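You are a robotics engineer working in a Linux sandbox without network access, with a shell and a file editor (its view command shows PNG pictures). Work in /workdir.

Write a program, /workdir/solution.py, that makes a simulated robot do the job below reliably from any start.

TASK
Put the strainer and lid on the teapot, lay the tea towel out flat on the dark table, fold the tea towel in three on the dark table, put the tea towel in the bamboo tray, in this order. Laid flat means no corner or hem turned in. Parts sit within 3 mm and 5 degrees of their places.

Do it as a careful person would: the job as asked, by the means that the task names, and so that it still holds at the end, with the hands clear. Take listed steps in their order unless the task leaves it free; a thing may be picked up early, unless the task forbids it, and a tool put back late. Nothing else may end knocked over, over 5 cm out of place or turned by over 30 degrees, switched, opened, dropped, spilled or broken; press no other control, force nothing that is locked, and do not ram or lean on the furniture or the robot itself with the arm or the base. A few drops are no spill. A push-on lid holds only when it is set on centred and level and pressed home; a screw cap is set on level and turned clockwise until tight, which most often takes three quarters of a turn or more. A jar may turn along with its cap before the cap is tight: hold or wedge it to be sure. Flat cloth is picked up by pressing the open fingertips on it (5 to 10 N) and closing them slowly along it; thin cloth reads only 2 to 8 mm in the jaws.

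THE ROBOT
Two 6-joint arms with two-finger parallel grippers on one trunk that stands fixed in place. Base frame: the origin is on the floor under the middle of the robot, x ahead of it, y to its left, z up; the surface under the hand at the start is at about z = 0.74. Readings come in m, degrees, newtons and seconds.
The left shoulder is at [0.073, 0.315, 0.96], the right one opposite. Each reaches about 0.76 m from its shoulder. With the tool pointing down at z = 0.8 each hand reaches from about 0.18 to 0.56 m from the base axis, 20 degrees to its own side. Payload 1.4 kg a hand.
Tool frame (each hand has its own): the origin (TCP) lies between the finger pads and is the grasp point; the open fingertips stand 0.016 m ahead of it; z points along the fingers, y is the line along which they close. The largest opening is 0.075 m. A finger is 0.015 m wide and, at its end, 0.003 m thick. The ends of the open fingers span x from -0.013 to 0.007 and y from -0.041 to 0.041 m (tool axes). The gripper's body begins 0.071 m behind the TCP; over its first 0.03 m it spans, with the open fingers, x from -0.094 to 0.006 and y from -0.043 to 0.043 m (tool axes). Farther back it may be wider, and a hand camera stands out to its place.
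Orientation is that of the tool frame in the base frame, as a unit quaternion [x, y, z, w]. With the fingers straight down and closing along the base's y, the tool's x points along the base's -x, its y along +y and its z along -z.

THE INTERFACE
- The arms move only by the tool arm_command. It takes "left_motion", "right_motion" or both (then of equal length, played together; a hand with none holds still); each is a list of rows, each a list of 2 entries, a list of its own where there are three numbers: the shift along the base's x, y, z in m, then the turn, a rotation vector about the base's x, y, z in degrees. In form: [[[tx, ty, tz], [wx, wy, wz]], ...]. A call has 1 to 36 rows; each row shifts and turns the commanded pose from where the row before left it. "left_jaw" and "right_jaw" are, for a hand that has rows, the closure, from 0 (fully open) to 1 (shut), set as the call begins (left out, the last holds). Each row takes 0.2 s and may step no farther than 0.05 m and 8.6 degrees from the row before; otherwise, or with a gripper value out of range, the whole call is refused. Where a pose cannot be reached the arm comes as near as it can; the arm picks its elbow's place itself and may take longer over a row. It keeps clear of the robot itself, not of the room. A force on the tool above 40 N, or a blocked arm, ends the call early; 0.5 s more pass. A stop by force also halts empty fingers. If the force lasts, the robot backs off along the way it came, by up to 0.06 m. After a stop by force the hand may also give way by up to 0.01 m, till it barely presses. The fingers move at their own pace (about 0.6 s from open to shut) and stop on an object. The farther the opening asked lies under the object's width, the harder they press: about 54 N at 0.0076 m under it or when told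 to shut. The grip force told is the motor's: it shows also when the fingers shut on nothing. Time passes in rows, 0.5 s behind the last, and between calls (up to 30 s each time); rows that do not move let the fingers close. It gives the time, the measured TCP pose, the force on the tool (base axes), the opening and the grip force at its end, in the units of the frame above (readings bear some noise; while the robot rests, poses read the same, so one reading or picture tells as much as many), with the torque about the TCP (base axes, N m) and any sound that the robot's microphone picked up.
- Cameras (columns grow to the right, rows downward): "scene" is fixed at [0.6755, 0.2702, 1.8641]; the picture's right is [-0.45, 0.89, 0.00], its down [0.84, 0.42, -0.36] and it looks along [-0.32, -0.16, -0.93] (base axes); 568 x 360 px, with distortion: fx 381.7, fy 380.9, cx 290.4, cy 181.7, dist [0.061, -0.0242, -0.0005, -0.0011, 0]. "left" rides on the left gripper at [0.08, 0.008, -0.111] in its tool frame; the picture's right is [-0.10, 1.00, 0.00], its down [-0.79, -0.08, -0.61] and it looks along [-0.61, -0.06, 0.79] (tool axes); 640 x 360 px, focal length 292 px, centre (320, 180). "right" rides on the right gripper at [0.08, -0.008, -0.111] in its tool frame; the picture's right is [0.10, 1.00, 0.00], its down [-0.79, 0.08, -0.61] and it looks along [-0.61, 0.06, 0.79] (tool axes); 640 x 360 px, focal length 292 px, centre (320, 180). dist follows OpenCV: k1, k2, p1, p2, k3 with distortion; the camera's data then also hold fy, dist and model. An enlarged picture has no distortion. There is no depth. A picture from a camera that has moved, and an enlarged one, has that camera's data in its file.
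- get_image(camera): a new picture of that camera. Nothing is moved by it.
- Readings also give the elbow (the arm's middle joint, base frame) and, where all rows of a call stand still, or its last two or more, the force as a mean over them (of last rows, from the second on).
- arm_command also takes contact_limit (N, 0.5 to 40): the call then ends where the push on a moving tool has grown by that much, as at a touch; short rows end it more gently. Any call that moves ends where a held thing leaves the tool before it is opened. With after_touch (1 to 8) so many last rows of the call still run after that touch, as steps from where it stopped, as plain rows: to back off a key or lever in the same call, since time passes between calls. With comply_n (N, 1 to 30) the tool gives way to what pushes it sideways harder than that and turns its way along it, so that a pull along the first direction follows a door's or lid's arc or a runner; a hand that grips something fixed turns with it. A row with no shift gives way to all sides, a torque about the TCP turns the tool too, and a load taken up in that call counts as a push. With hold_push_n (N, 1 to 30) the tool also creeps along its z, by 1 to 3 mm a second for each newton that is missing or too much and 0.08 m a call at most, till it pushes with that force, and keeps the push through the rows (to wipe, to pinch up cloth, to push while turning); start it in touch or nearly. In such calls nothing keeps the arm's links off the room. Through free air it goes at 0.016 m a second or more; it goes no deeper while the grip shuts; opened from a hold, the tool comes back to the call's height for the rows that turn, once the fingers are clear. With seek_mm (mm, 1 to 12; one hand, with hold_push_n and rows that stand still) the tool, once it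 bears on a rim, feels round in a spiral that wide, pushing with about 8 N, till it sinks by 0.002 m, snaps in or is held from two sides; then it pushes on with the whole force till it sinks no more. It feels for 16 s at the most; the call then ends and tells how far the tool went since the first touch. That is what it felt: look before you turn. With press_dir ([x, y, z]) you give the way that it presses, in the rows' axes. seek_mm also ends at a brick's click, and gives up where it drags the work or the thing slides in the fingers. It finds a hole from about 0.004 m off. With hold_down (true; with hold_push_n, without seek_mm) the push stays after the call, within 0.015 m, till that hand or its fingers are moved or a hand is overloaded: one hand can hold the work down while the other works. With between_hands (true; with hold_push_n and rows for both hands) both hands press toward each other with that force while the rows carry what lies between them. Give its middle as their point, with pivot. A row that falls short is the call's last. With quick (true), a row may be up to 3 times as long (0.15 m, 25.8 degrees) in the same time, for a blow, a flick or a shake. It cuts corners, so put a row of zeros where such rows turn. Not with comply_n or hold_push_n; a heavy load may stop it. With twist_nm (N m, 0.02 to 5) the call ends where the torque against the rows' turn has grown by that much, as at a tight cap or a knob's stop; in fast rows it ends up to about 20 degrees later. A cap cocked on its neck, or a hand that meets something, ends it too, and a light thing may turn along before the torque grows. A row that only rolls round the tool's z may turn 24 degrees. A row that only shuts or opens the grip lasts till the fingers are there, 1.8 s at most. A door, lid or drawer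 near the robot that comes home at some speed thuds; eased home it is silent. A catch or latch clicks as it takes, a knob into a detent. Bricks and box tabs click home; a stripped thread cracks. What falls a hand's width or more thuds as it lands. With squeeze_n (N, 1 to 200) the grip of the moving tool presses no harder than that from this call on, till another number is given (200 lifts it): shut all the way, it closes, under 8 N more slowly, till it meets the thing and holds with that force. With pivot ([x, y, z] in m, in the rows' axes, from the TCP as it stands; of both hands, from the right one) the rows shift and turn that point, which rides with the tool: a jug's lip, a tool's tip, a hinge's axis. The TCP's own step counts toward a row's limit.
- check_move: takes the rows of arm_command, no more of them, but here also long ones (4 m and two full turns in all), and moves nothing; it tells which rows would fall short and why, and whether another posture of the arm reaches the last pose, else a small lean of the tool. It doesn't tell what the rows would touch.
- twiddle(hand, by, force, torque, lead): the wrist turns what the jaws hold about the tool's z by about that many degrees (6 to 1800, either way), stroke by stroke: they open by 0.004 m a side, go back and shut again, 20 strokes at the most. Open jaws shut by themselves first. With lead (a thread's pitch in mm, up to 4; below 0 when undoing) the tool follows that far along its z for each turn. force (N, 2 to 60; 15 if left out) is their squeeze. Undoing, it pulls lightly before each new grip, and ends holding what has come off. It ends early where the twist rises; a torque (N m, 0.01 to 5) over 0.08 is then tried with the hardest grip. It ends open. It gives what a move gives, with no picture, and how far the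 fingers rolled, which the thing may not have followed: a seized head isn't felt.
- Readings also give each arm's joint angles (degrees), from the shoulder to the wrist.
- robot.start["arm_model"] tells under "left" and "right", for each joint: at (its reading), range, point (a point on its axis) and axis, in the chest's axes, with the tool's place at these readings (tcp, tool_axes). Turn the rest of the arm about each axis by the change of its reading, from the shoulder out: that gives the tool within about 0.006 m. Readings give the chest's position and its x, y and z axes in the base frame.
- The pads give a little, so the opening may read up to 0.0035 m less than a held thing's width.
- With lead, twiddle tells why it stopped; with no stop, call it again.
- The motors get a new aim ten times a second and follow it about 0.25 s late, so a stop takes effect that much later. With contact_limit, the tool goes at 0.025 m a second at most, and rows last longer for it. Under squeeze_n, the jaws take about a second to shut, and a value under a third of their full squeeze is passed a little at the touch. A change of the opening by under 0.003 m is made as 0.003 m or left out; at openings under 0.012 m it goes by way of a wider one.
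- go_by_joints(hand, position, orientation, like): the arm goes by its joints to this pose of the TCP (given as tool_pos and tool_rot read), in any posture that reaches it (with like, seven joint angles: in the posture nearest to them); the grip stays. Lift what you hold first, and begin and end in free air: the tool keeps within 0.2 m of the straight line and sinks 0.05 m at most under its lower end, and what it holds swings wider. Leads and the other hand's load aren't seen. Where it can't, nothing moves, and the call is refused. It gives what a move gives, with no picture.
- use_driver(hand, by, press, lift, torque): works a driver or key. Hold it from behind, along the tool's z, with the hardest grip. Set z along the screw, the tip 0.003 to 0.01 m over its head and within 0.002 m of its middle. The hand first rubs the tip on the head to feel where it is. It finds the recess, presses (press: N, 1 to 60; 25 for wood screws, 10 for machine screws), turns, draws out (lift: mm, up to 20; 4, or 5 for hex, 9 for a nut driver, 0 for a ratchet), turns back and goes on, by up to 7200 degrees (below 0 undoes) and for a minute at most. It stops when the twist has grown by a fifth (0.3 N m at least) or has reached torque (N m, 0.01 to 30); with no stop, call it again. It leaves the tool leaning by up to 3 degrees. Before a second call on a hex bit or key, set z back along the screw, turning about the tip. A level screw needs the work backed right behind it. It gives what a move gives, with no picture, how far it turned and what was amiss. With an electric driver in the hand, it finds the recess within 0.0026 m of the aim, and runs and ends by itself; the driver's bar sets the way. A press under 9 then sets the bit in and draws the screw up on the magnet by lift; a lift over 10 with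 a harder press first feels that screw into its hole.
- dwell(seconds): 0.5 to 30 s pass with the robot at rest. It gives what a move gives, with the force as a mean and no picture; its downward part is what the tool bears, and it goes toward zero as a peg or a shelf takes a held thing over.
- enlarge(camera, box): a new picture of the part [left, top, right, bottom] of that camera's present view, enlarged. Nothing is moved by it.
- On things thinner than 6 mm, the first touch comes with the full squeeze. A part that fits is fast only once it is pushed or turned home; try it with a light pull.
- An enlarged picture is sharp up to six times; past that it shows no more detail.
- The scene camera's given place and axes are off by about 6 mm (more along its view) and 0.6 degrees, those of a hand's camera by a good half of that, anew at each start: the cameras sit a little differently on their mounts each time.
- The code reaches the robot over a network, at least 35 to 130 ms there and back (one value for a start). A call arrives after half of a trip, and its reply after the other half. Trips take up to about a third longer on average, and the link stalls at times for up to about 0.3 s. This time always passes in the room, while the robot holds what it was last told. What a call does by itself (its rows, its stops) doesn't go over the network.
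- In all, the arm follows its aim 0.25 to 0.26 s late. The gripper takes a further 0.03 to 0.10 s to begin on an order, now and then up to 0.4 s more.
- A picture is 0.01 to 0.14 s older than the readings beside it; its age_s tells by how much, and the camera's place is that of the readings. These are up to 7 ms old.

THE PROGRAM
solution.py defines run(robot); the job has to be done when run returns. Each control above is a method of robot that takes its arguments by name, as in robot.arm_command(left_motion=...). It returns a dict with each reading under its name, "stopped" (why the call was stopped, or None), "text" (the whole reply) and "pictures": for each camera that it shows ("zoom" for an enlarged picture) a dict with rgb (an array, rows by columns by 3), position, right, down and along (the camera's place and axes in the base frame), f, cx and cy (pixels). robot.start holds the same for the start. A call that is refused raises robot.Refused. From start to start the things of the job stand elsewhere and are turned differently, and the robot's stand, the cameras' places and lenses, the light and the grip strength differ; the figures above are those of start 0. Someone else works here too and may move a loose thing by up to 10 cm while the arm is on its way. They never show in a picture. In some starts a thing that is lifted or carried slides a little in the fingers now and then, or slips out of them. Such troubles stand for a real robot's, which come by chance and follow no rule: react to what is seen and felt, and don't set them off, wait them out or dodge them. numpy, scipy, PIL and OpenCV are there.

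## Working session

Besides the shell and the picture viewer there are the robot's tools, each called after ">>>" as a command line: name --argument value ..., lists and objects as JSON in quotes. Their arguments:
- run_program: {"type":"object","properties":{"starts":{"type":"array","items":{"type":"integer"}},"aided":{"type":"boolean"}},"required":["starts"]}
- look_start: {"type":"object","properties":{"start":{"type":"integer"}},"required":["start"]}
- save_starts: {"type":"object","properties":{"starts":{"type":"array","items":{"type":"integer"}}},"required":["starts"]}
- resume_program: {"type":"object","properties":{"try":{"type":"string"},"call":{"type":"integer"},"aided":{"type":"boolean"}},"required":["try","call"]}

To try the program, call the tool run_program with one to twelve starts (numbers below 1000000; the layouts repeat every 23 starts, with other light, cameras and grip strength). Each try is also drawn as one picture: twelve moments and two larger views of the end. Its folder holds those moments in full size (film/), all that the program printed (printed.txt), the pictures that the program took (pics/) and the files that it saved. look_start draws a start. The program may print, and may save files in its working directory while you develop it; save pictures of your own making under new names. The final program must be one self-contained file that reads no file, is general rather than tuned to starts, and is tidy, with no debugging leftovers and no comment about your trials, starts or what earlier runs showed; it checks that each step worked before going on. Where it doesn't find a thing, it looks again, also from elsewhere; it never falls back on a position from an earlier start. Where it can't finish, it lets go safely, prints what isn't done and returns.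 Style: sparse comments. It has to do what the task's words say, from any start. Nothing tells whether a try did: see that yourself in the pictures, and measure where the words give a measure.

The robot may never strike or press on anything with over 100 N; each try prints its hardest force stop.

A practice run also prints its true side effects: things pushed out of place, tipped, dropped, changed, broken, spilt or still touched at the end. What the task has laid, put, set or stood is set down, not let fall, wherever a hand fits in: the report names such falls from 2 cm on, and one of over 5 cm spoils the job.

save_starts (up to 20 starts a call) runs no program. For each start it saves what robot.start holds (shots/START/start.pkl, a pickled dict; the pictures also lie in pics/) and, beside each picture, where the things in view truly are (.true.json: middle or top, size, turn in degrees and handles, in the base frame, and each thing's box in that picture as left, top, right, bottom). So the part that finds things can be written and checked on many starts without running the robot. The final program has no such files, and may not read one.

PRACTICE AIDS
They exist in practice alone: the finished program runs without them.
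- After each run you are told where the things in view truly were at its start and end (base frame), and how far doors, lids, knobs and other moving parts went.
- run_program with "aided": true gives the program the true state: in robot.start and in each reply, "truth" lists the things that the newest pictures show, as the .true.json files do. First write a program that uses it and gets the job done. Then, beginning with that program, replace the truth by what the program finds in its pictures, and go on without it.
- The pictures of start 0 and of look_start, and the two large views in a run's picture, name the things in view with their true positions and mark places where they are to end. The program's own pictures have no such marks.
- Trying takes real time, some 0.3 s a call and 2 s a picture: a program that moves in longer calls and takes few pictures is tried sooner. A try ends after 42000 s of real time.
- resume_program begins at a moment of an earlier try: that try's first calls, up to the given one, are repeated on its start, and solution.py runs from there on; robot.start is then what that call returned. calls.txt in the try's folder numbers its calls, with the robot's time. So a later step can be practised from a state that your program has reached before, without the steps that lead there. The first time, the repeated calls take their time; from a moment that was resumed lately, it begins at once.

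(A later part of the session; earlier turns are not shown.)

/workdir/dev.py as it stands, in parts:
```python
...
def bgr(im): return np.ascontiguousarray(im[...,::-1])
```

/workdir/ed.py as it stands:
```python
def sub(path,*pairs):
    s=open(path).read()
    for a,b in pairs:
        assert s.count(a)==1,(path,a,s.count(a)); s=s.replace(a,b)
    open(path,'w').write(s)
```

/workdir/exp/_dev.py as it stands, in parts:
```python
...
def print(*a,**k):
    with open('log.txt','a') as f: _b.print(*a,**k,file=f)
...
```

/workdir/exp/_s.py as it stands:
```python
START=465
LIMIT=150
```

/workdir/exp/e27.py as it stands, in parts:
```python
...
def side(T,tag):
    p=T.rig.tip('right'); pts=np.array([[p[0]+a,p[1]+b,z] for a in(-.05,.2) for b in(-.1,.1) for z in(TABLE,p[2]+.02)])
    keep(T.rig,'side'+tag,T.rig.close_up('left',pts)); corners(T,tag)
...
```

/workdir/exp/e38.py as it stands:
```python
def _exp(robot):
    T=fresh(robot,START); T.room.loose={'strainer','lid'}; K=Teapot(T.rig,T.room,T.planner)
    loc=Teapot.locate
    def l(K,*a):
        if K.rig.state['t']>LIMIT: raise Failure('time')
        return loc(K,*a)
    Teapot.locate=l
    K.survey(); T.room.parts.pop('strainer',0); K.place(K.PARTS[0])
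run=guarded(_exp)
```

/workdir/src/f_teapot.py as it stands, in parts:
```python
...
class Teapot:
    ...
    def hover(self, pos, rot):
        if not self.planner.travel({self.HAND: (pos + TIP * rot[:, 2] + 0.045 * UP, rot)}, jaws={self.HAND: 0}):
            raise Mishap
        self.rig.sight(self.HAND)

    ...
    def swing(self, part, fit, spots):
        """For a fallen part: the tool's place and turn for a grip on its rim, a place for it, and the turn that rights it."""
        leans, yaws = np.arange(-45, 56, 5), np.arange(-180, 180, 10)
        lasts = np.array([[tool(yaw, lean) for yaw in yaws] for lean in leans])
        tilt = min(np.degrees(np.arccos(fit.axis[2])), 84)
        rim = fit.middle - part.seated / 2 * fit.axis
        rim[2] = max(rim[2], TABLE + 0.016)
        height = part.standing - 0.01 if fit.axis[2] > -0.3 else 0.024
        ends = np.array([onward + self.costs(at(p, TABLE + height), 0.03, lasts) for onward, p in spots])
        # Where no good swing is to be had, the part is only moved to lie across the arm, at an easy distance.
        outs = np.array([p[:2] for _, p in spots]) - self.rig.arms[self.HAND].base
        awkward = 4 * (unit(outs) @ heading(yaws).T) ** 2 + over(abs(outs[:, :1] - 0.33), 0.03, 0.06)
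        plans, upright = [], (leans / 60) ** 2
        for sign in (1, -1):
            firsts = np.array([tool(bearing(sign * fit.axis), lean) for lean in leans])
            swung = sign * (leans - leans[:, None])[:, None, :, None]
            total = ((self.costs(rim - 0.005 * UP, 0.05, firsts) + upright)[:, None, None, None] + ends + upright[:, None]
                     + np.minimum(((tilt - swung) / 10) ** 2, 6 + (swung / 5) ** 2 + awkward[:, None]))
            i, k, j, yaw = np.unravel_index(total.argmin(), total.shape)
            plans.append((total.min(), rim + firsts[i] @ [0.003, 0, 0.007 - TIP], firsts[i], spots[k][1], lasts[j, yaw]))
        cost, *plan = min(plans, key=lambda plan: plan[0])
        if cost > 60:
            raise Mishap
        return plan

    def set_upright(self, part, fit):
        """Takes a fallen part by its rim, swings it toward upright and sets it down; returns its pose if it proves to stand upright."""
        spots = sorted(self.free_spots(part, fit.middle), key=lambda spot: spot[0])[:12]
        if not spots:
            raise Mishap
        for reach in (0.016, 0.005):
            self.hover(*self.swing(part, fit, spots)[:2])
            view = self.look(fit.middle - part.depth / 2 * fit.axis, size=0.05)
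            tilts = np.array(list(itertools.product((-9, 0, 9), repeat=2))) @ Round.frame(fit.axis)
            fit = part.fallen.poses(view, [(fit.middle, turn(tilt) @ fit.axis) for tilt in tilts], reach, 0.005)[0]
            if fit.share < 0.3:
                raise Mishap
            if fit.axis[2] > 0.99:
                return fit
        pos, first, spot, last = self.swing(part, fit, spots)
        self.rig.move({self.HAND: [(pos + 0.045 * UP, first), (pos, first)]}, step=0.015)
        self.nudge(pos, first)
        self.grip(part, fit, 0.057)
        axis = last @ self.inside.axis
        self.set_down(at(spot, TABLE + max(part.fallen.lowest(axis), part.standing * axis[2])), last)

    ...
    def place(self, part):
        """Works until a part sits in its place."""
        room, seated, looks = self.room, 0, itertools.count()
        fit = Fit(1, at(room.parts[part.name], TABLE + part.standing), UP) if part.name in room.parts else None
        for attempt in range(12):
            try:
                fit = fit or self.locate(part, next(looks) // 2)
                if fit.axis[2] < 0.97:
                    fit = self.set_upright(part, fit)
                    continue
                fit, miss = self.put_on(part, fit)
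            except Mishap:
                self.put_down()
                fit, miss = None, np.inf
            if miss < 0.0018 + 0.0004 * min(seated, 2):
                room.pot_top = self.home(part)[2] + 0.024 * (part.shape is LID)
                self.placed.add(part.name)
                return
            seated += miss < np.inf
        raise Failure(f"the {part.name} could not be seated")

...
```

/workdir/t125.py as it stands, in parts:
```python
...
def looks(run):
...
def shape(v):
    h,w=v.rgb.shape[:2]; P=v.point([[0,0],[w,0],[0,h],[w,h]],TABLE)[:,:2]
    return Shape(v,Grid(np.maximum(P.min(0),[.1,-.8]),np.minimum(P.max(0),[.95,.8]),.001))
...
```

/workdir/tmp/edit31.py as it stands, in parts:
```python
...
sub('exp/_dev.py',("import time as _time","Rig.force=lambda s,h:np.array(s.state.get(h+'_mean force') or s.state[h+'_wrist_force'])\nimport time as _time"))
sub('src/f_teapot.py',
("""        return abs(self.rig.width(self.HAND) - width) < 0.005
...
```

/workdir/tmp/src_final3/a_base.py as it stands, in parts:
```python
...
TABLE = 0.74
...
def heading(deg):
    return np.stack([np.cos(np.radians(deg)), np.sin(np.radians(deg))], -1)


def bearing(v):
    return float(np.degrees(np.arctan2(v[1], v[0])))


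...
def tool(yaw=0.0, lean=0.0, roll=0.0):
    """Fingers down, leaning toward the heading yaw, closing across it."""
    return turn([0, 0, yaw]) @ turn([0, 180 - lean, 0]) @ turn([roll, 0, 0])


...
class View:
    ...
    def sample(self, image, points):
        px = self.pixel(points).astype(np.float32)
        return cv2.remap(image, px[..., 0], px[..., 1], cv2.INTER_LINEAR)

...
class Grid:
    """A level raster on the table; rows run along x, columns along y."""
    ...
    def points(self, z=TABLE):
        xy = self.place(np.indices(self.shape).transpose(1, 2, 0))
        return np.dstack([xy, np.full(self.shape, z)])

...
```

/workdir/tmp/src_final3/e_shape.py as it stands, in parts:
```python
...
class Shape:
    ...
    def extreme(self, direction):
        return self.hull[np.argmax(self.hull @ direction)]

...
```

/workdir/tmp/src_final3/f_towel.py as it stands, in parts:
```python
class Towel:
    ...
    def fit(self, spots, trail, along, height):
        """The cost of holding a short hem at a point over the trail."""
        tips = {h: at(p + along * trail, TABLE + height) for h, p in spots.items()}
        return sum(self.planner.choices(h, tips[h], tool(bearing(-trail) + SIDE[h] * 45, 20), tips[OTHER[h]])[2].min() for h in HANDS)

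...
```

View /workdir/tmp/m2.png

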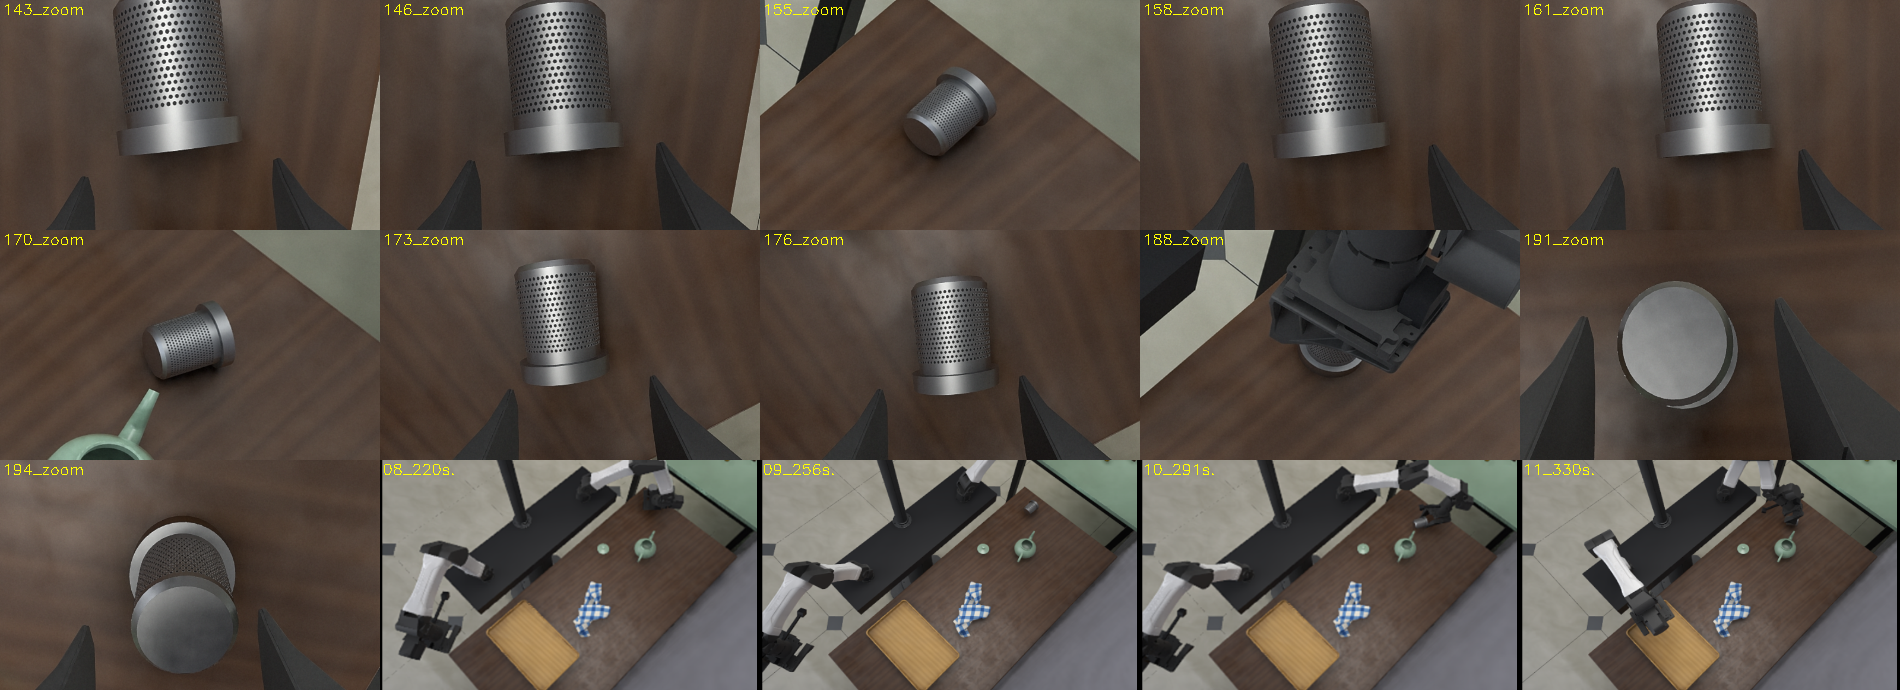

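```bash
cd /workdir; python3 - <<'E'
from ed import sub
sub('src/f_teapot.py',('''        for sign in (1, -1):
            firsts = np.array([tool(bearing(sign * fit.axis), lean) for lean in leans])
''','''        # A part that stands on its head may be tipped over to any side.
        for way, sign in itertools.product([fit.axis] if fit.axis[2] > -0.9 else heading(np.arange(0, 180, 30)), (1, -1)):
            firsts = np.array([tool(bearing(sign * way), lean) for lean in leans])
'''),('''        for reach in (0.016, 0.005):
            self.hover(''','''        for reach in (0.018, 0.012):
            self.hover('''),('for attempt in range(12):','for attempt in range(30):'))
E
python3 - <<'E'
from t125 import *
L=[(n,v) for n,v in looks('runs/097_start464') if n>=193][:2]; print([n for n,_ in L])
im=cv2.imread('runs/097_start464/pics/196_zoom.png'); h,w=im.shape[:2]; x,y=int((1050-640)/853*w),int(300/480*h)
a=cv2.resize(im[y-50:y+50,x-60:x+90],None,fx=4.5,fy=4.5,interpolation=cv2.INTER_CUBIC)
v=L[1][1]; b=cv2.resize(bgr(v.rgb),(int(450*v.rgb.shape[1]/v.rgb.shape[0]),450))
s=shape(v); p=s.extreme(np.array([1,-1.])); c=bgr(v.sample(v.rgb,Grid(p-[.075,.025],p+[.025,.075],.00022).points(TABLE+.003)))[:450,:450]
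cv2.imwrite('tmp/m2.png',np.hstack([a,b,c]))
E
printf "START=465\nLIMIT=260\n" > exp/_s.py; python3 build.py exp/_iron.py exp/_s.py exp/e38.py
```

```text
[193, 210]
```

>>> resume_program --try "runs/097_start465" --call 31 --aided true

```text
start 465: the program ran to its end; ended at 174 s after 110 calls; force stops 0; side effects: none; picture: runs/100_start465/film.png
truly, at the start (base frame, m): teapot middle [0.444, 0.345, 0.778], turned -73.0 degrees; tea strainer middle [0.366, 0.5, 0.77], turned -106.0 degrees; teapot lid middle [0.297, 0.207, 0.757], turned 71.0 degrees; tea towel middle [0.473, -0.055, 0.762], its own corners [[0.435, 0.053, 0.741], [0.428, -0.029, 0.741], [0.561, -0.152, 0.741], [0.434, -0.084, 0.772]], 19% lying open; dark table top [0.485, 0.0, 0.74], turned -90.0 degrees; towel tray top [0.41, -0.36, 0.746], turned -90.0 degrees; bamboo tray middle [0.41, -0.36, 0.751], turned -90.0 degrees
truly, at the end (base frame, m): teapot middle [0.444, 0.345, 0.778], turned -73.0 degrees; tea strainer middle [0.444, 0.345, 0.796], turned 12.0 degrees; teapot lid middle [0.297, 0.207, 0.757], turned 71.0 degrees; tea towel middle [0.473, -0.055, 0.762], its own corners [[0.435, 0.053, 0.741], [0.428, -0.029, 0.741], [0.561, -0.152, 0.741], [0.434, -0.084, 0.772]], 19% lying open; dark table top [0.485, 0.0, 0.74], turned -90.0 degrees; towel tray top [0.41, -0.36, 0.746], turned -90.0 degrees; bamboo tray middle [0.41, -0.36, 0.751], turned -90.0 degrees
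```

```bash
cd /workdir; cp tmp/solution_final3.py solution.py; d=$(ls -d runs/* | tail -1); echo $d; sed 's/np.float64//g; s/array//g' $d/log.txt | cut -c1-170 | grep -v "^     {\|find \|survey" | head -60
```

```text
runs/100_start465
      poses [((0.63), ([0.266, 0.624, 0.716]), ([ 0.01, -0.05, -1.  ])), ((0.38), ([0.279, 0.585, 0.767]), ([ 0.33, -0.93,  0.17]))]
   locate -> Fit(share=(0.626120257002093), middle=([0.2656, 0.6238, 0.7163]), axis=([ 0.0092, -0.05  , -0.9987])) t 58.2
   swing -> (([-0.5 ,  0.  , -0.87]), ([0.31, 0.58, 0.8 ]), ([ 0.13,  0.75, -0.64])) t 58.2
      poses [((0.82), ([0.272, 0.604, 0.73 ]), ([-0.04,  0.02, -1.  ])), ((0.43), ([0.257, 0.615, 0.733]), ([-0.17,  0.1 , -0.98]))]
   swing -> (([-0.5 ,  0.  , -0.87]), ([0.31, 0.58, 0.8 ]), ([ 0.13,  0.75, -0.64])) t 63.7
      poses [((0.93), ([0.284, 0.597, 0.73 ]), ([ 0.18, -0.11, -0.98])), ((0.93), ([0.272, 0.602, 0.729]), ([-0.03, -0.02, -1.  ]))]
   swing -> (([-0.5 ,  0.  , -0.87]), ([0.31, 0.58, 0.8 ]), ([ 0.13,  0.75, -0.64])) t 67.0
    SHUT l z=0.751 F=0 lean=30 open=75 w=45.8 
   set_upright MISHAP t 75.7
   put_down -> None t 75.7
      poses [((0.57), ([0.271, 0.604, 0.739]), ([-0.01,  0.06, -1.  ])), ((0.3), ([0.275, 0.591, 0.759]), ([ 0.34, -0.94,  0.1 ]))]
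   locate -> Fit(share=(0.5689669161701327), middle=([0.2712, 0.6041, 0.7389]), axis=([-0.0071,  0.0575, -0.9983])) t 78.4
   swing -> (([-0.5 ,  0.  , -0.87]), ([0.31, 0.56, 0.8 ]), ([ 0.13,  0.75, -0.64])) t 78.4
      poses [((0.93), ([0.288, 0.585, 0.731]), ([ 0.24, -0.18, -0.95])), ((0.83), ([0.272, 0.598, 0.745]), ([-0.  ,  0.01, -1.  ]))]
   swing -> (([-0.5 ,  0.  , -0.87]), ([0.31, 0.56, 0.8 ]), ([ 0.13,  0.75, -0.64])) t 83.6
      poses [((0.93), ([0.272, 0.596, 0.728]), ([-0.01, -0.03, -1.  ])), ((0.48), ([0.28 , 0.586, 0.739]), ([ 0.12, -0.21, -0.97]))]
   swing -> (([-0.5 ,  0.  , -0.87]), ([0.31, 0.56, 0.8 ]), ([ 0.13,  0.75, -0.64])) t 86.2
    SHUT l z=0.750 F=2 lean=30 open=75 w=54.9 
   set_down -> None t 101.2
   set_upright -> None t 101.2
      poses [((0.52), ([0.314, 0.545, 0.783]), ([0.13, 0.99, 0.09])), ((0.41), ([0.302, 0.501, 0.765]), ([-0.28, -0.95,  0.09]))]
   locate -> Fit(share=(0.5246288260139534), middle=([0.3143, 0.5449, 0.7829]), axis=([0.132 , 0.9868, 0.0943])) t 103.8
   swing -> (([-0.05, -0.34, -0.94]), ([0.37, 0.54, 0.8 ]), ([ 0.63,  0.53, -0.57])) t 103.8
      poses [((0.74), ([0.312, 0.552, 0.766]), ([0.15, 0.98, 0.11])), ((0.59), ([0.31 , 0.55 , 0.774]), ([0.14, 0.98, 0.11]))]
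   swing -> (([-0.05, -0.34, -0.94]), ([0.37, 0.54, 0.8 ]), ([ 0.63,  0.53, -0.57])) t 108.6
      poses [((0.73), ([0.311, 0.551, 0.766]), ([0.15, 0.98, 0.12])), ((0.72), ([0.311, 0.551, 0.766]), ([0.14, 0.98, 0.11]))]
   swing -> (([-0.05, -0.34, -0.94]), ([0.37, 0.54, 0.8 ]), ([ 0.63,  0.53, -0.57])) t 111.8
    SHUT l z=0.758 F=1 lean=20 open=75 w=57.0 
   set_down -> None t 126.0
   set_upright -> None t 126.0
      poses [((0.67), ([0.37 , 0.552, 0.787]), ([ 0.02, -0.01,  1.  ])), ((0.41), ([0.369, 0.579, 0.764]), ([-0.11,  0.99,  0.09]))]
   locate -> Fit(share=(0.6690324739569331), middle=([0.3697, 0.5523, 0.7866]), axis=([ 0.0152, -0.0109,  0.9998])) t 128.7
   take MISHAP t 135.9
   put_on MISHAP t 135.9
   put_down -> None t 135.9
      poses [((0.64), ([0.406, 0.472, 0.787]), ([ 0.01, -0.01,  1.  ])), ((0.48), ([0.407, 0.47 , 0.73 ]), ([ 0.  ,  0.01, -1.  ]))]
   locate -> Fit(share=(0.6390385282048897), middle=([0.4065, 0.4717, 0.7868]), axis=([ 0.0116, -0.0108,  0.9999])) t 138.7
   take MISHAP t 145.2
   put_on MISHAP t 145.2
   put_down -> None t 145.2
      poses [((0.63), ([0.407, 0.47 , 0.789]), ([ 0.02, -0.01,  1.  ])), ((0.47), ([0.406, 0.47 , 0.723]), ([ 0.  , -0.06, -1.  ]))]
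   locate -> Fit(share=(0.6254909792223873), middle=([0.4068, 0.4705, 0.7887]), axis=([ 0.0156, -0.006 ,  0.9999])) t 147.2
    SHUT l z=0.789 F=-2 lean=0 open=75 w=57.0 
   take -> None t 160.2
   align -> (([0.4302, 0.337 , 0.8853]), ([0.43  , 0.3372, 0.8146])) t 166.2
   align -> (([0.4285, 0.3363, 0.8252]), ([0.4283, 0.3358, 0.8148])) t 170.7
   insert -> (([0.4283, 0.3358, 0.8148]),) t 170.7
   check -> (Fit(share=(0.8928894579475203), middle=([0.4289, 0.3364, 0.8253]), axis=([-0.0011,  0.0011,  1.    ])), (0.0005308637029140572)) t 173.6
   put_on -> (Fit(share=(0.8928894579475203), middle=([0.4289, 0.3364, 0.8253]), axis=([-0.0011,  0.0011,  1.    ])), (0.0005308637029140572)) t 173.6
```

View /workdir/tmp/m2.png

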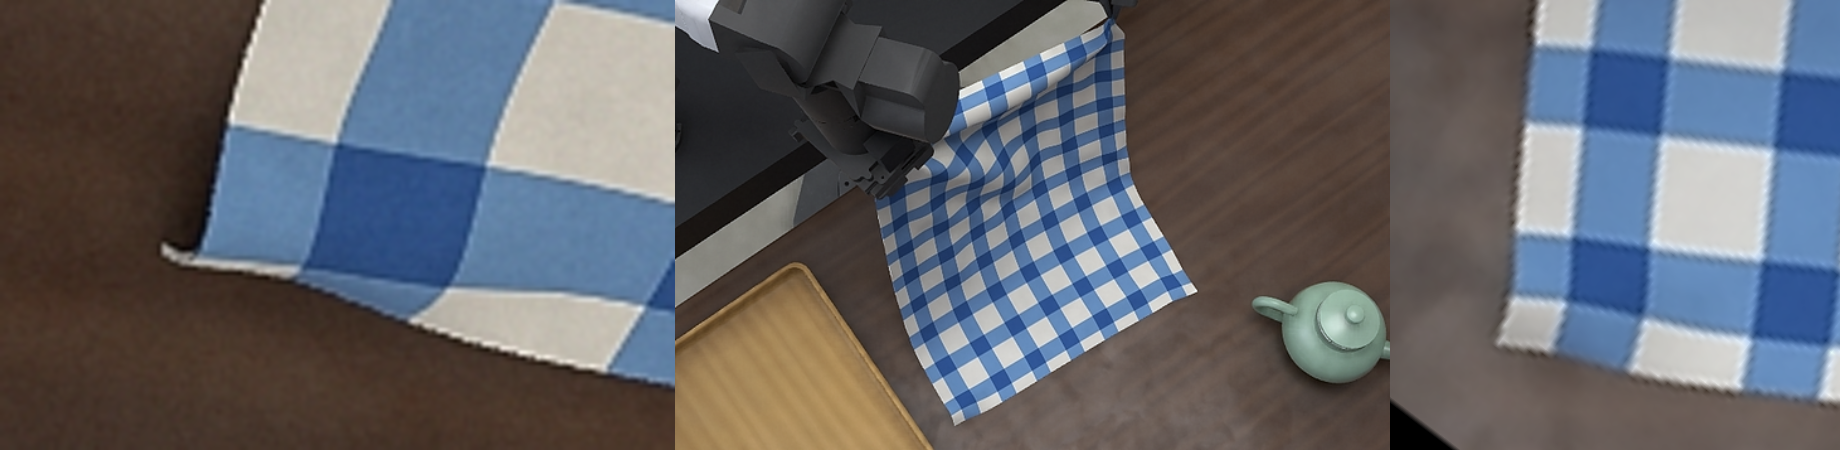

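```bash
cd /workdir && ls && cmp solution.py tmp/solution_final3.py && echo same_as_final3; diff -r src tmp/src_final3; wc -l solution.py
```

```text
build.py
dev.py
ed.py
exp
lg.sh
mont.py
pics
runs
sheet.py
shots
solution.py
src
start0
t1.py
t10.py
t100.py
t101.py
t102.py
t103.py
t104.py
t105.py
t106.py
t107.py
t108.py
t109.py
t11.py
t110.py
t111.py
t112.py
t113.py
t114.py
t115.py
t116.py
t117.py
t118.py
t119.py
t12.py
t120.py
t121.py
t122.py
t123.py
t124.py
t125.py
t126.py
t127.py
t128.py
t129.py
t13.py
t130.py
t131.py
t132.py
t133.py
t134.py
t135.py
t136.py
t137.py
t138.py
t139.py
t14.py
t140.py
t141.py
t142.py
t15.py
t16.py
t17.py
t18.py
t19.py
t2.py
t20.py
t21.py
t22.py
t23.py
t24.py
t25.py
t26.py
t27.py
t28.py
t29.py
t3.py
t30.py
t31.py
t32.py
t33.py
t34.py
t35.py
t36.py
t37.py
t38.py
t39.py
t4.py
t40.py
t41.py
t42.py
t43.py
t44.py
t45.py
t46.py
t47.py
t48.py
t49.py
t5.py
t50.py
t51.py
t52.py
t53.py
t54.py
t55.py
t56.py
t57.py
t58.py
t59.py
t6.py
t60.py
t61.py
t62.py
t63.py
t64.py
t65.py
t66.py
t67.py
t68.py
t69.py
t7.py
t70.py
t71.py
t72.py
t73.py
t74.py
t75.py
t76.py
t77.py
t78.py
t79.py
t8.py
t80.py
t81.py
t82.py
t83.py
t84.py
t85.py
t86.py
t87.py
t88.py
t89.py
t9.py
t90.py
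t91.py
t92.py
t93.py
t94.py
t95.py
t96.py
t97.py
t98.py
t99.py
t_ik.py
tags.py
tmp
same_as_final3
diff -r src/f_teapot.py tmp/src_final3/f_teapot.py
219,221c219,220
<         # A part that stands on its head may be tipped over to any side.
<         for way, sign in itertools.product([fit.axis] if fit.axis[2] > -0.9 else heading(np.arange(0, 180, 30)), (1, -1)):
<             firsts = np.array([tool(bearing(sign * way), lean) for lean in leans])
---
>         for sign in (1, -1):
>             firsts = np.array([tool(bearing(sign * fit.axis), lean) for lean in leans])
237c236
<         for reach in (0.018, 0.012):
---
>         for reach in (0.016, 0.005):
311c310
<         for attempt in range(30):
---
>         for attempt in range(12):
2143 solution.py
```

```bash
cd /workdir; ls src; wc -l src/*; ls runs | tail -20
```

```text
a_base.py
b_see.py
c_rig.py
d_room.py
e_round.py
e_shape.py
f_teapot.py
f_towel.py
z_run.py
   211 src/a_base.py
   208 src/b_see.py
   190 src/c_rig.py
   238 src/d_room.py
   135 src/e_round.py
   196 src/e_shape.py
   344 src/f_teapot.py
   591 src/f_towel.py
    31 src/z_run.py
  2144 total
096_start487
096_start490
096_start494
096_start495
096_start497
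096_start502
097_start461
097_start462
097_start463
097_start464
097_start465
097_start466
097_start467
097_start468
097_start469
097_start470
097_start471
097_start472
099_start465
100_start465
```

```bash
cd /workdir && cat src/z_run.py; sed -n 195,345p src/f_teapot.py
```

```text
def look_round(rig, room):
    """Surveys the table, with the hands in other places until the teapot and the tray are both seen."""
    for way in range(6):
        rig.rise(way)
        room.survey(rig.look("scene"))
        if room.pot is not None and room.tray is not None:
            return
    raise Failure("the teapot or the tray is not to be seen")


def run(robot):
    rig, room = Rig(robot), Room()
    planner = Planner(rig, room)
    teapot, towel = Teapot(rig, room, planner), Towel(rig, room, planner)
    try:
        look_round(rig, room)
        rig.calibrate()
        teapot.close()
        towel.finish(4000)
        if not teapot.still_closed():
            teapot.close()
            planner.park()
        print("Done: the teapot is closed and the folded tea towel lies in the tray.")
    except (Failure, Mishap, robot.Refused) as reason:
        with contextlib.suppress(Mishap, robot.Refused):
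            teapot.put_down()
            towel.put_down()
        undone = [f"put the {part.name} on the teapot" for part in teapot.PARTS if part.name not in teapot.placed]
        print(f"Stopped: {str(reason) or 'a move went wrong'}. Not done:", "; ".join(undone + list(towel.STEPS[towel.stage:])))
    def move_aside(self, part, fit, cost):
        """Moves a part to a free place from which it is easier to bring home, if there is one."""
        plans = [(self.turns(part, fit.middle, p, (-30, -20, -10, 0, 20)), onward, p) for onward, p in self.free_spots(part, fit.middle)]
        plans = [(turns[2] + onward, turns, p) for turns, onward, p in plans if turns[2] + onward < cost - 1]
        if not plans:
            return None
        _, (first, last, _), spot = min(plans, key=lambda plan: plan[0])
        self.take(part, fit, first)
        self.set_down(spot, last)
        return fit._replace(middle=spot)

    def swing(self, part, fit, spots):
        """For a fallen part: the tool's place and turn for a grip on its rim, a place for it, and the turn that rights it."""
        leans, yaws = np.arange(-45, 56, 5), np.arange(-180, 180, 10)
        lasts = np.array([[tool(yaw, lean) for yaw in yaws] for lean in leans])
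        tilt = min(np.degrees(np.arccos(fit.axis[2])), 84)
        rim = fit.middle - part.seated / 2 * fit.axis
        rim[2] = max(rim[2], TABLE + 0.016)
        height = part.standing - 0.01 if fit.axis[2] > -0.3 else 0.024
        ends = np.array([onward + self.costs(at(p, TABLE + height), 0.03, lasts) for onward, p in spots])
        # Where no good swing is to be had, the part is only moved to lie across the arm, at an easy distance.
        outs = np.array([p[:2] for _, p in spots]) - self.rig.arms[self.HAND].base
        awkward = 4 * (unit(outs) @ heading(yaws).T) ** 2 + over(abs(outs[:, :1] - 0.33), 0.03, 0.06)
        plans, upright = [], (leans / 60) ** 2
        # A part that stands on its head may be tipped over to any side.
        for way, sign in itertools.product([fit.axis] if fit.axis[2] > -0.9 else heading(np.arange(0, 180, 30)), (1, -1)):
            firsts = np.array([tool(bearing(sign * way), lean) for lean in leans])
            swung = sign * (leans - leans[:, None])[:, None, :, None]
            total = ((self.costs(rim - 0.005 * UP, 0.05, firsts) + upright)[:, None, None, None] + ends + upright[:, None]
                     + np.minimum(((tilt - swung) / 10) ** 2, 6 + (swung / 5) ** 2 + awkward[:, None]))
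            i, k, j, yaw = np.unravel_index(total.argmin(), total.shape)
            plans.append((total.min(), rim + firsts[i] @ [0.003, 0, 0.007 - TIP], firsts[i], spots[k][1], lasts[j, yaw]))
        cost, *plan = min(plans, key=lambda plan: plan[0])
        if cost > 60:
            raise Mishap
        return plan

    def set_upright(self, part, fit):
        """Takes a fallen part by its rim, swings it toward upright and sets it down; returns its pose if it proves to stand upright."""
        spots = sorted(self.free_spots(part, fit.middle), key=lambda spot: spot[0])[:12]
        if not spots:
            raise Mishap
        for reach in (0.018, 0.012):
            self.hover(*self.swing(part, fit, spots)[:2])
            view = self.look(fit.middle - part.depth / 2 * fit.axis, size=0.05)
            tilts = np.array(list(itertools.product((-9, 0, 9), repeat=2))) @ Round.frame(fit.axis)
            fit = part.fallen.poses(view, [(fit.middle, turn(tilt) @ fit.axis) for tilt in tilts], reach, 0.005)[0]
            if fit.share < 0.3:
                raise Mishap
            if fit.axis[2] > 0.99:
                return fit
        pos, first, spot, last = self.swing(part, fit, spots)
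        self.rig.move({self.HAND: [(pos + 0.045 * UP, first), (pos, first)]}, step=0.015)
        self.nudge(pos, first)
        self.grip(part, fit, 0.057)
        axis = last @ self.inside.axis
        self.set_down(at(spot, TABLE + max(part.fallen.lowest(axis), part.standing * axis[2])), last)

    def check(self, part, mouth):
        """How a part lies on the pot, and how far from its place; no pose if it isn't there."""
        home = mouth + (part.base + part.seated) * UP
        view = self.look(home, mouth)
        top = part.top.find(view, home, play=4)
        pot = top and BELLY.find(view, mouth, hidden=part.top.cover(view, top))
        if not pot:
            return top, np.inf
        self.room.pot = pot.middle[:2]
        miss = top.middle - pot.middle - (home - mouth)
        return top, max(norm(miss[:2]), abs(miss[2]), 0.04 * norm(top.axis[:2]))

    def draw_in(self, rot):
        """Carries a part that was taken near the table's edge inward, low over a free way, before it is raised."""
        room, here = self.room, self.rig.tip(self.HAND)
        if room.on_table(here) > 0.09:
            return
        shifts = [at(r * heading(a), 0.022) for r in (0.04, 0.07, 0.1, 0.14) for a in range(0, 360, 10)]
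        shifts = [by for by in shifts if room.on_table(here + by) > room.on_table(here) + 0.025
                  and all(room.free(p) >= min(0.045, room.on_table(p)) for p in np.linspace(here + 0.02 * unit(by), here + by, 7))
                  and self.costs(here + by, 0.07, rot) < self.costs(here, 0.07, rot) + 0.7]
        if shifts:
            by = max(shifts, key=lambda by: min(room.on_table(here + by), 0.14) - 0.2 * norm(by))
            self.rig.send({self.HAND: [(by * UP, 0 * UP)] + [(at(by, 0) / 5, 0 * UP)] * 5})

    def put_on(self, part, fit):
        """Takes a part to the teapot; returns how it lies then, if that is known, and how far from its place."""
        rig, hand, room = self.rig, self.HAND, self.room
        first, last, cost = self.turns(part, fit.middle, self.home(part))
        if cost > 2 and fit.middle[2] < room.POT_TOP and (aside := self.move_aside(part, fit, cost)):
            return aside, np.inf
        self.take(part, fit, first)
        self.draw_in(first)
        height = part.seated + part.depth + 0.01
        for attempt in range(3):
            seat = at(room.pot, room.POT_TOP + part.base)
            tip = seat + height * UP + last @ (TIP * UP - self.inside.middle)
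            way = [at(rig.tip(hand), tip[2] + 0.012), tip + 0.012 * UP, tip + 0.002 * UP]
            self.planner.follow({hand: way}, {hand: last}, exact=True, step=0.035)
            if not self.holds(part.width):
                raise Mishap
            rig.settle([hand])
            rig.sight(hand)
            aligned = self.align(part, (part.shape, part.seat), seat, height, 0.001)
            mouth = aligned and self.insert(part, *aligned)
            if mouth:
                self.let_go()
                return self.check(part, *mouth)
            rig.move({hand: [(at(rig.pos(hand), tip[2] + 0.02), last)]}, step=0.02)
            if not aligned:
                self.survey(attempt)
                last = turn([0, 0, bearing(room.pot - rig.arms[hand].base) - bearing(seat[:2] - rig.arms[hand].base)]) @ last
        raise Mishap

    def place(self, part):
        """Works until a part sits in its place."""
        room, seated, looks = self.room, 0, itertools.count()
        fit = Fit(1, at(room.parts[part.name], TABLE + part.standing), UP) if part.name in room.parts else None
        for attempt in range(30):
            try:
                fit = fit or self.locate(part, next(looks) // 2)
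                if fit.axis[2] < 0.97:
                    fit = self.set_upright(part, fit)
                    continue
                fit, miss = self.put_on(part, fit)
            except Mishap:
                self.put_down()
                fit, miss = None, np.inf
            if miss < 0.0018 + 0.0004 * min(seated, 2):
                room.pot_top = self.home(part)[2] + 0.024 * (part.shape is LID)
                self.placed.add(part.name)
                return
            seated += miss < np.inf
        raise Failure(f"the {part.name} could not be seated")

    def close(self):
        """Puts on whichever parts are not on yet, and lifts the limit on the grip."""
        self.planner.park([OTHER[self.HAND]])
        for part in self.PARTS:
            if part.name not in self.placed:
                self.place(part)
        self.rig.jaws({self.HAND: 0}, squeeze_n=200)

    def still_closed(self):
        lid = self.PARTS[-1]
        for attempt in range(3):
            with contextlib.suppress(Mishap):
                fit = self.locate(lid, attempt)
                if norm(fit.middle[:2] - self.room.pot) < 0.015 and fit.axis[2] > 0.97:
                    return True
        self.placed.discard(lid.name)
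        return False
```

```bash
cd /workdir && grep -n "def poses" -A26 src/e_round.py; cat build.py
```

```text
113:    def poses(self, view, guesses, reach, rise=0.0):
114-        """Fits near any of many guessed poses (middle, axis), the best first."""
115-        shown = np.pad(np.ones(np.array(view.rgb.shape[:2]) - 6), 3)
116-        slopes = self.slopes(view, 1.2)
117-        fits = [self.refine(view, slopes, shown, middle, axis, middle[2], 6)
118-                for _, middle, axis in self.search(view, guesses, reach, rise, shown)]
119-        return sorted(fits, key=lambda fit: -fit.share)
120-
121-
122-def band(radius, top, bottom):
123-    """The edges of a short cylinder, seen from any side."""
124-    return (radius, top, 0, 180), (radius, top, 90, 0), (radius, bottom, 90, 180), (radius, bottom, 90, 0)
125-
126-
127-SIDE_EDGES = (41.5, -16.2, 38, 51), (48.1, -24.4, 49, 80), (51.7, -45.3, 78, 100)
128-FLANGE_EDGES = (29, 0, 0, 180), (22.6, 0, 0, 180), (21.4, -1.2, -45, 180), (29, -10, 92, 180)
129-BELLY = Round(*SIDE_EDGES)
130-POT = Round(*SIDE_EDGES, (27.5, 0, 0, 180), (26, -1.3, -45, 180))
131-FLANGE = Round(*FLANGE_EDGES)
132-STRAINER = Round(*FLANGE_EDGES, (24.2, -57.2, 102, 180))
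133-LID = Round((29, 0, 0, 180), (29, -4, 92, 180))
134-FALLEN_STRAINER = Round(*band(29, 0, -10), (22.6, 0, 0, 180), (24, -58, 98, 180), (22.5, -60, 180, 0), wall=(24.4, -18, -55))
135-FALLEN_LID = Round(*band(29, 0, -4), (29, -4, 180, 90), (8.5, 22, 0, 180), (18.3, -11.5, 180, 0))
import sys,glob
files=sorted(glob.glob('src/*.py'))+(['exp/_dev.py']+sys.argv[1:] if len(sys.argv)>1 else [])
open('solution.py','w').write(''.join(open(f).read() for f in files))
compile(open('solution.py').read(),'solution.py','exec')
```

```bash
cd /workdir && grep -n "def search" -A26 src/e_round.py
```

```text
59:    def search(self, view, guesses, reach, rise, shown):
60-        """A few poses near the guessed ones where many edges of the picture run along the marks."""
61-        slopes = self.slopes(view, max(1.2, 0.0005 * view.f[0] / norm(guesses[0][0] - view.pos)))
62-        edges = np.pad((slopes ** 2).sum(0) / ((abs(slopes) ** 2).sum(0) + 0.04 ** 2) * shown, 1)
63-        span = np.arange(-reach, reach + 1e-4, 0.001)
64-        shifts = np.array(list(itertools.product(span, span, np.arange(-rise, rise + 1e-4, 0.001))))
65-        fits = []
66-        for middle, axis in guesses:
67-            points, _, normal = self.trace(view, middle, axis, 48)
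68-            px = np.clip(view.pixel(middle + points + shifts[:, None]) + 1.5, 0, np.array(edges.shape[::-1]) - 1).astype(int)
69-            score = (edges[px[..., 1], px[..., 0]] @ (normal @ [1, -1j]) ** 2).real / np.sqrt(len(points) + 1)
70-            for _ in range(max(1, 4 // len(guesses))):
71-                best = shifts[score.argmax()]
72-                fits.append(Fit(score.max(), middle + best, axis))
73-                score[norm(shifts - best) < 0.0025] = -1
74-        return sorted(fits, key=lambda fit: -fit.share)[:8]
75-
76-    def refine(self, view, slopes, shown, start, axis, height, play):
77-        """Fits the marks to the nearest edges; the share is that of the marks which were met."""
78-        scale, frame = view.f[0] / norm(start - view.pos), self.frame(axis)
79-        steps = np.linspace(-2, 2, 41)
80-
81-        def read(image, px):
82-            return ndimage.map_coordinates(image, [px[..., 1], px[..., 0]], order=1)
83-
84-        def gaps(v):
85-            px = view.pixel(start + v[:3] / 1000 + points @ turn(v[3:] @ frame).T)
```

```bash
cd /workdir && sed -i 's/for reach in (0.018, 0.012):/for reach in (0.018, 0.005):/' src/f_teapot.py && python3 build.py && rm -rf tmp/src_final4 && cp -r src tmp/src_final4 && cp solution.py tmp/solution_final4.py && diff solution.py tmp/solution_final3.py; grep -n "open(\|pickle\|truth\|imwrite\|\.save" solution.py; python3 -c "import solution; print(solution.run)"
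```

```text
1397,1399c1397,1398
<         # A part that stands on its head may be tipped over to any side.
<         for way, sign in itertools.product([fit.axis] if fit.axis[2] > -0.9 else heading(np.arange(0, 180, 30)), (1, -1)):
<             firsts = np.array([tool(bearing(sign * way), lean) for lean in leans])
---
>         for sign in (1, -1):
>             firsts = np.array([tool(bearing(sign * fit.axis), lean) for lean in leans])
1415c1414
<         for reach in (0.018, 0.005):
---
>         for reach in (0.016, 0.005):
1489c1488
<         for attempt in range(30):
---
>         for attempt in range(12):
<function run at 0x7fbfbad6eac0>
```

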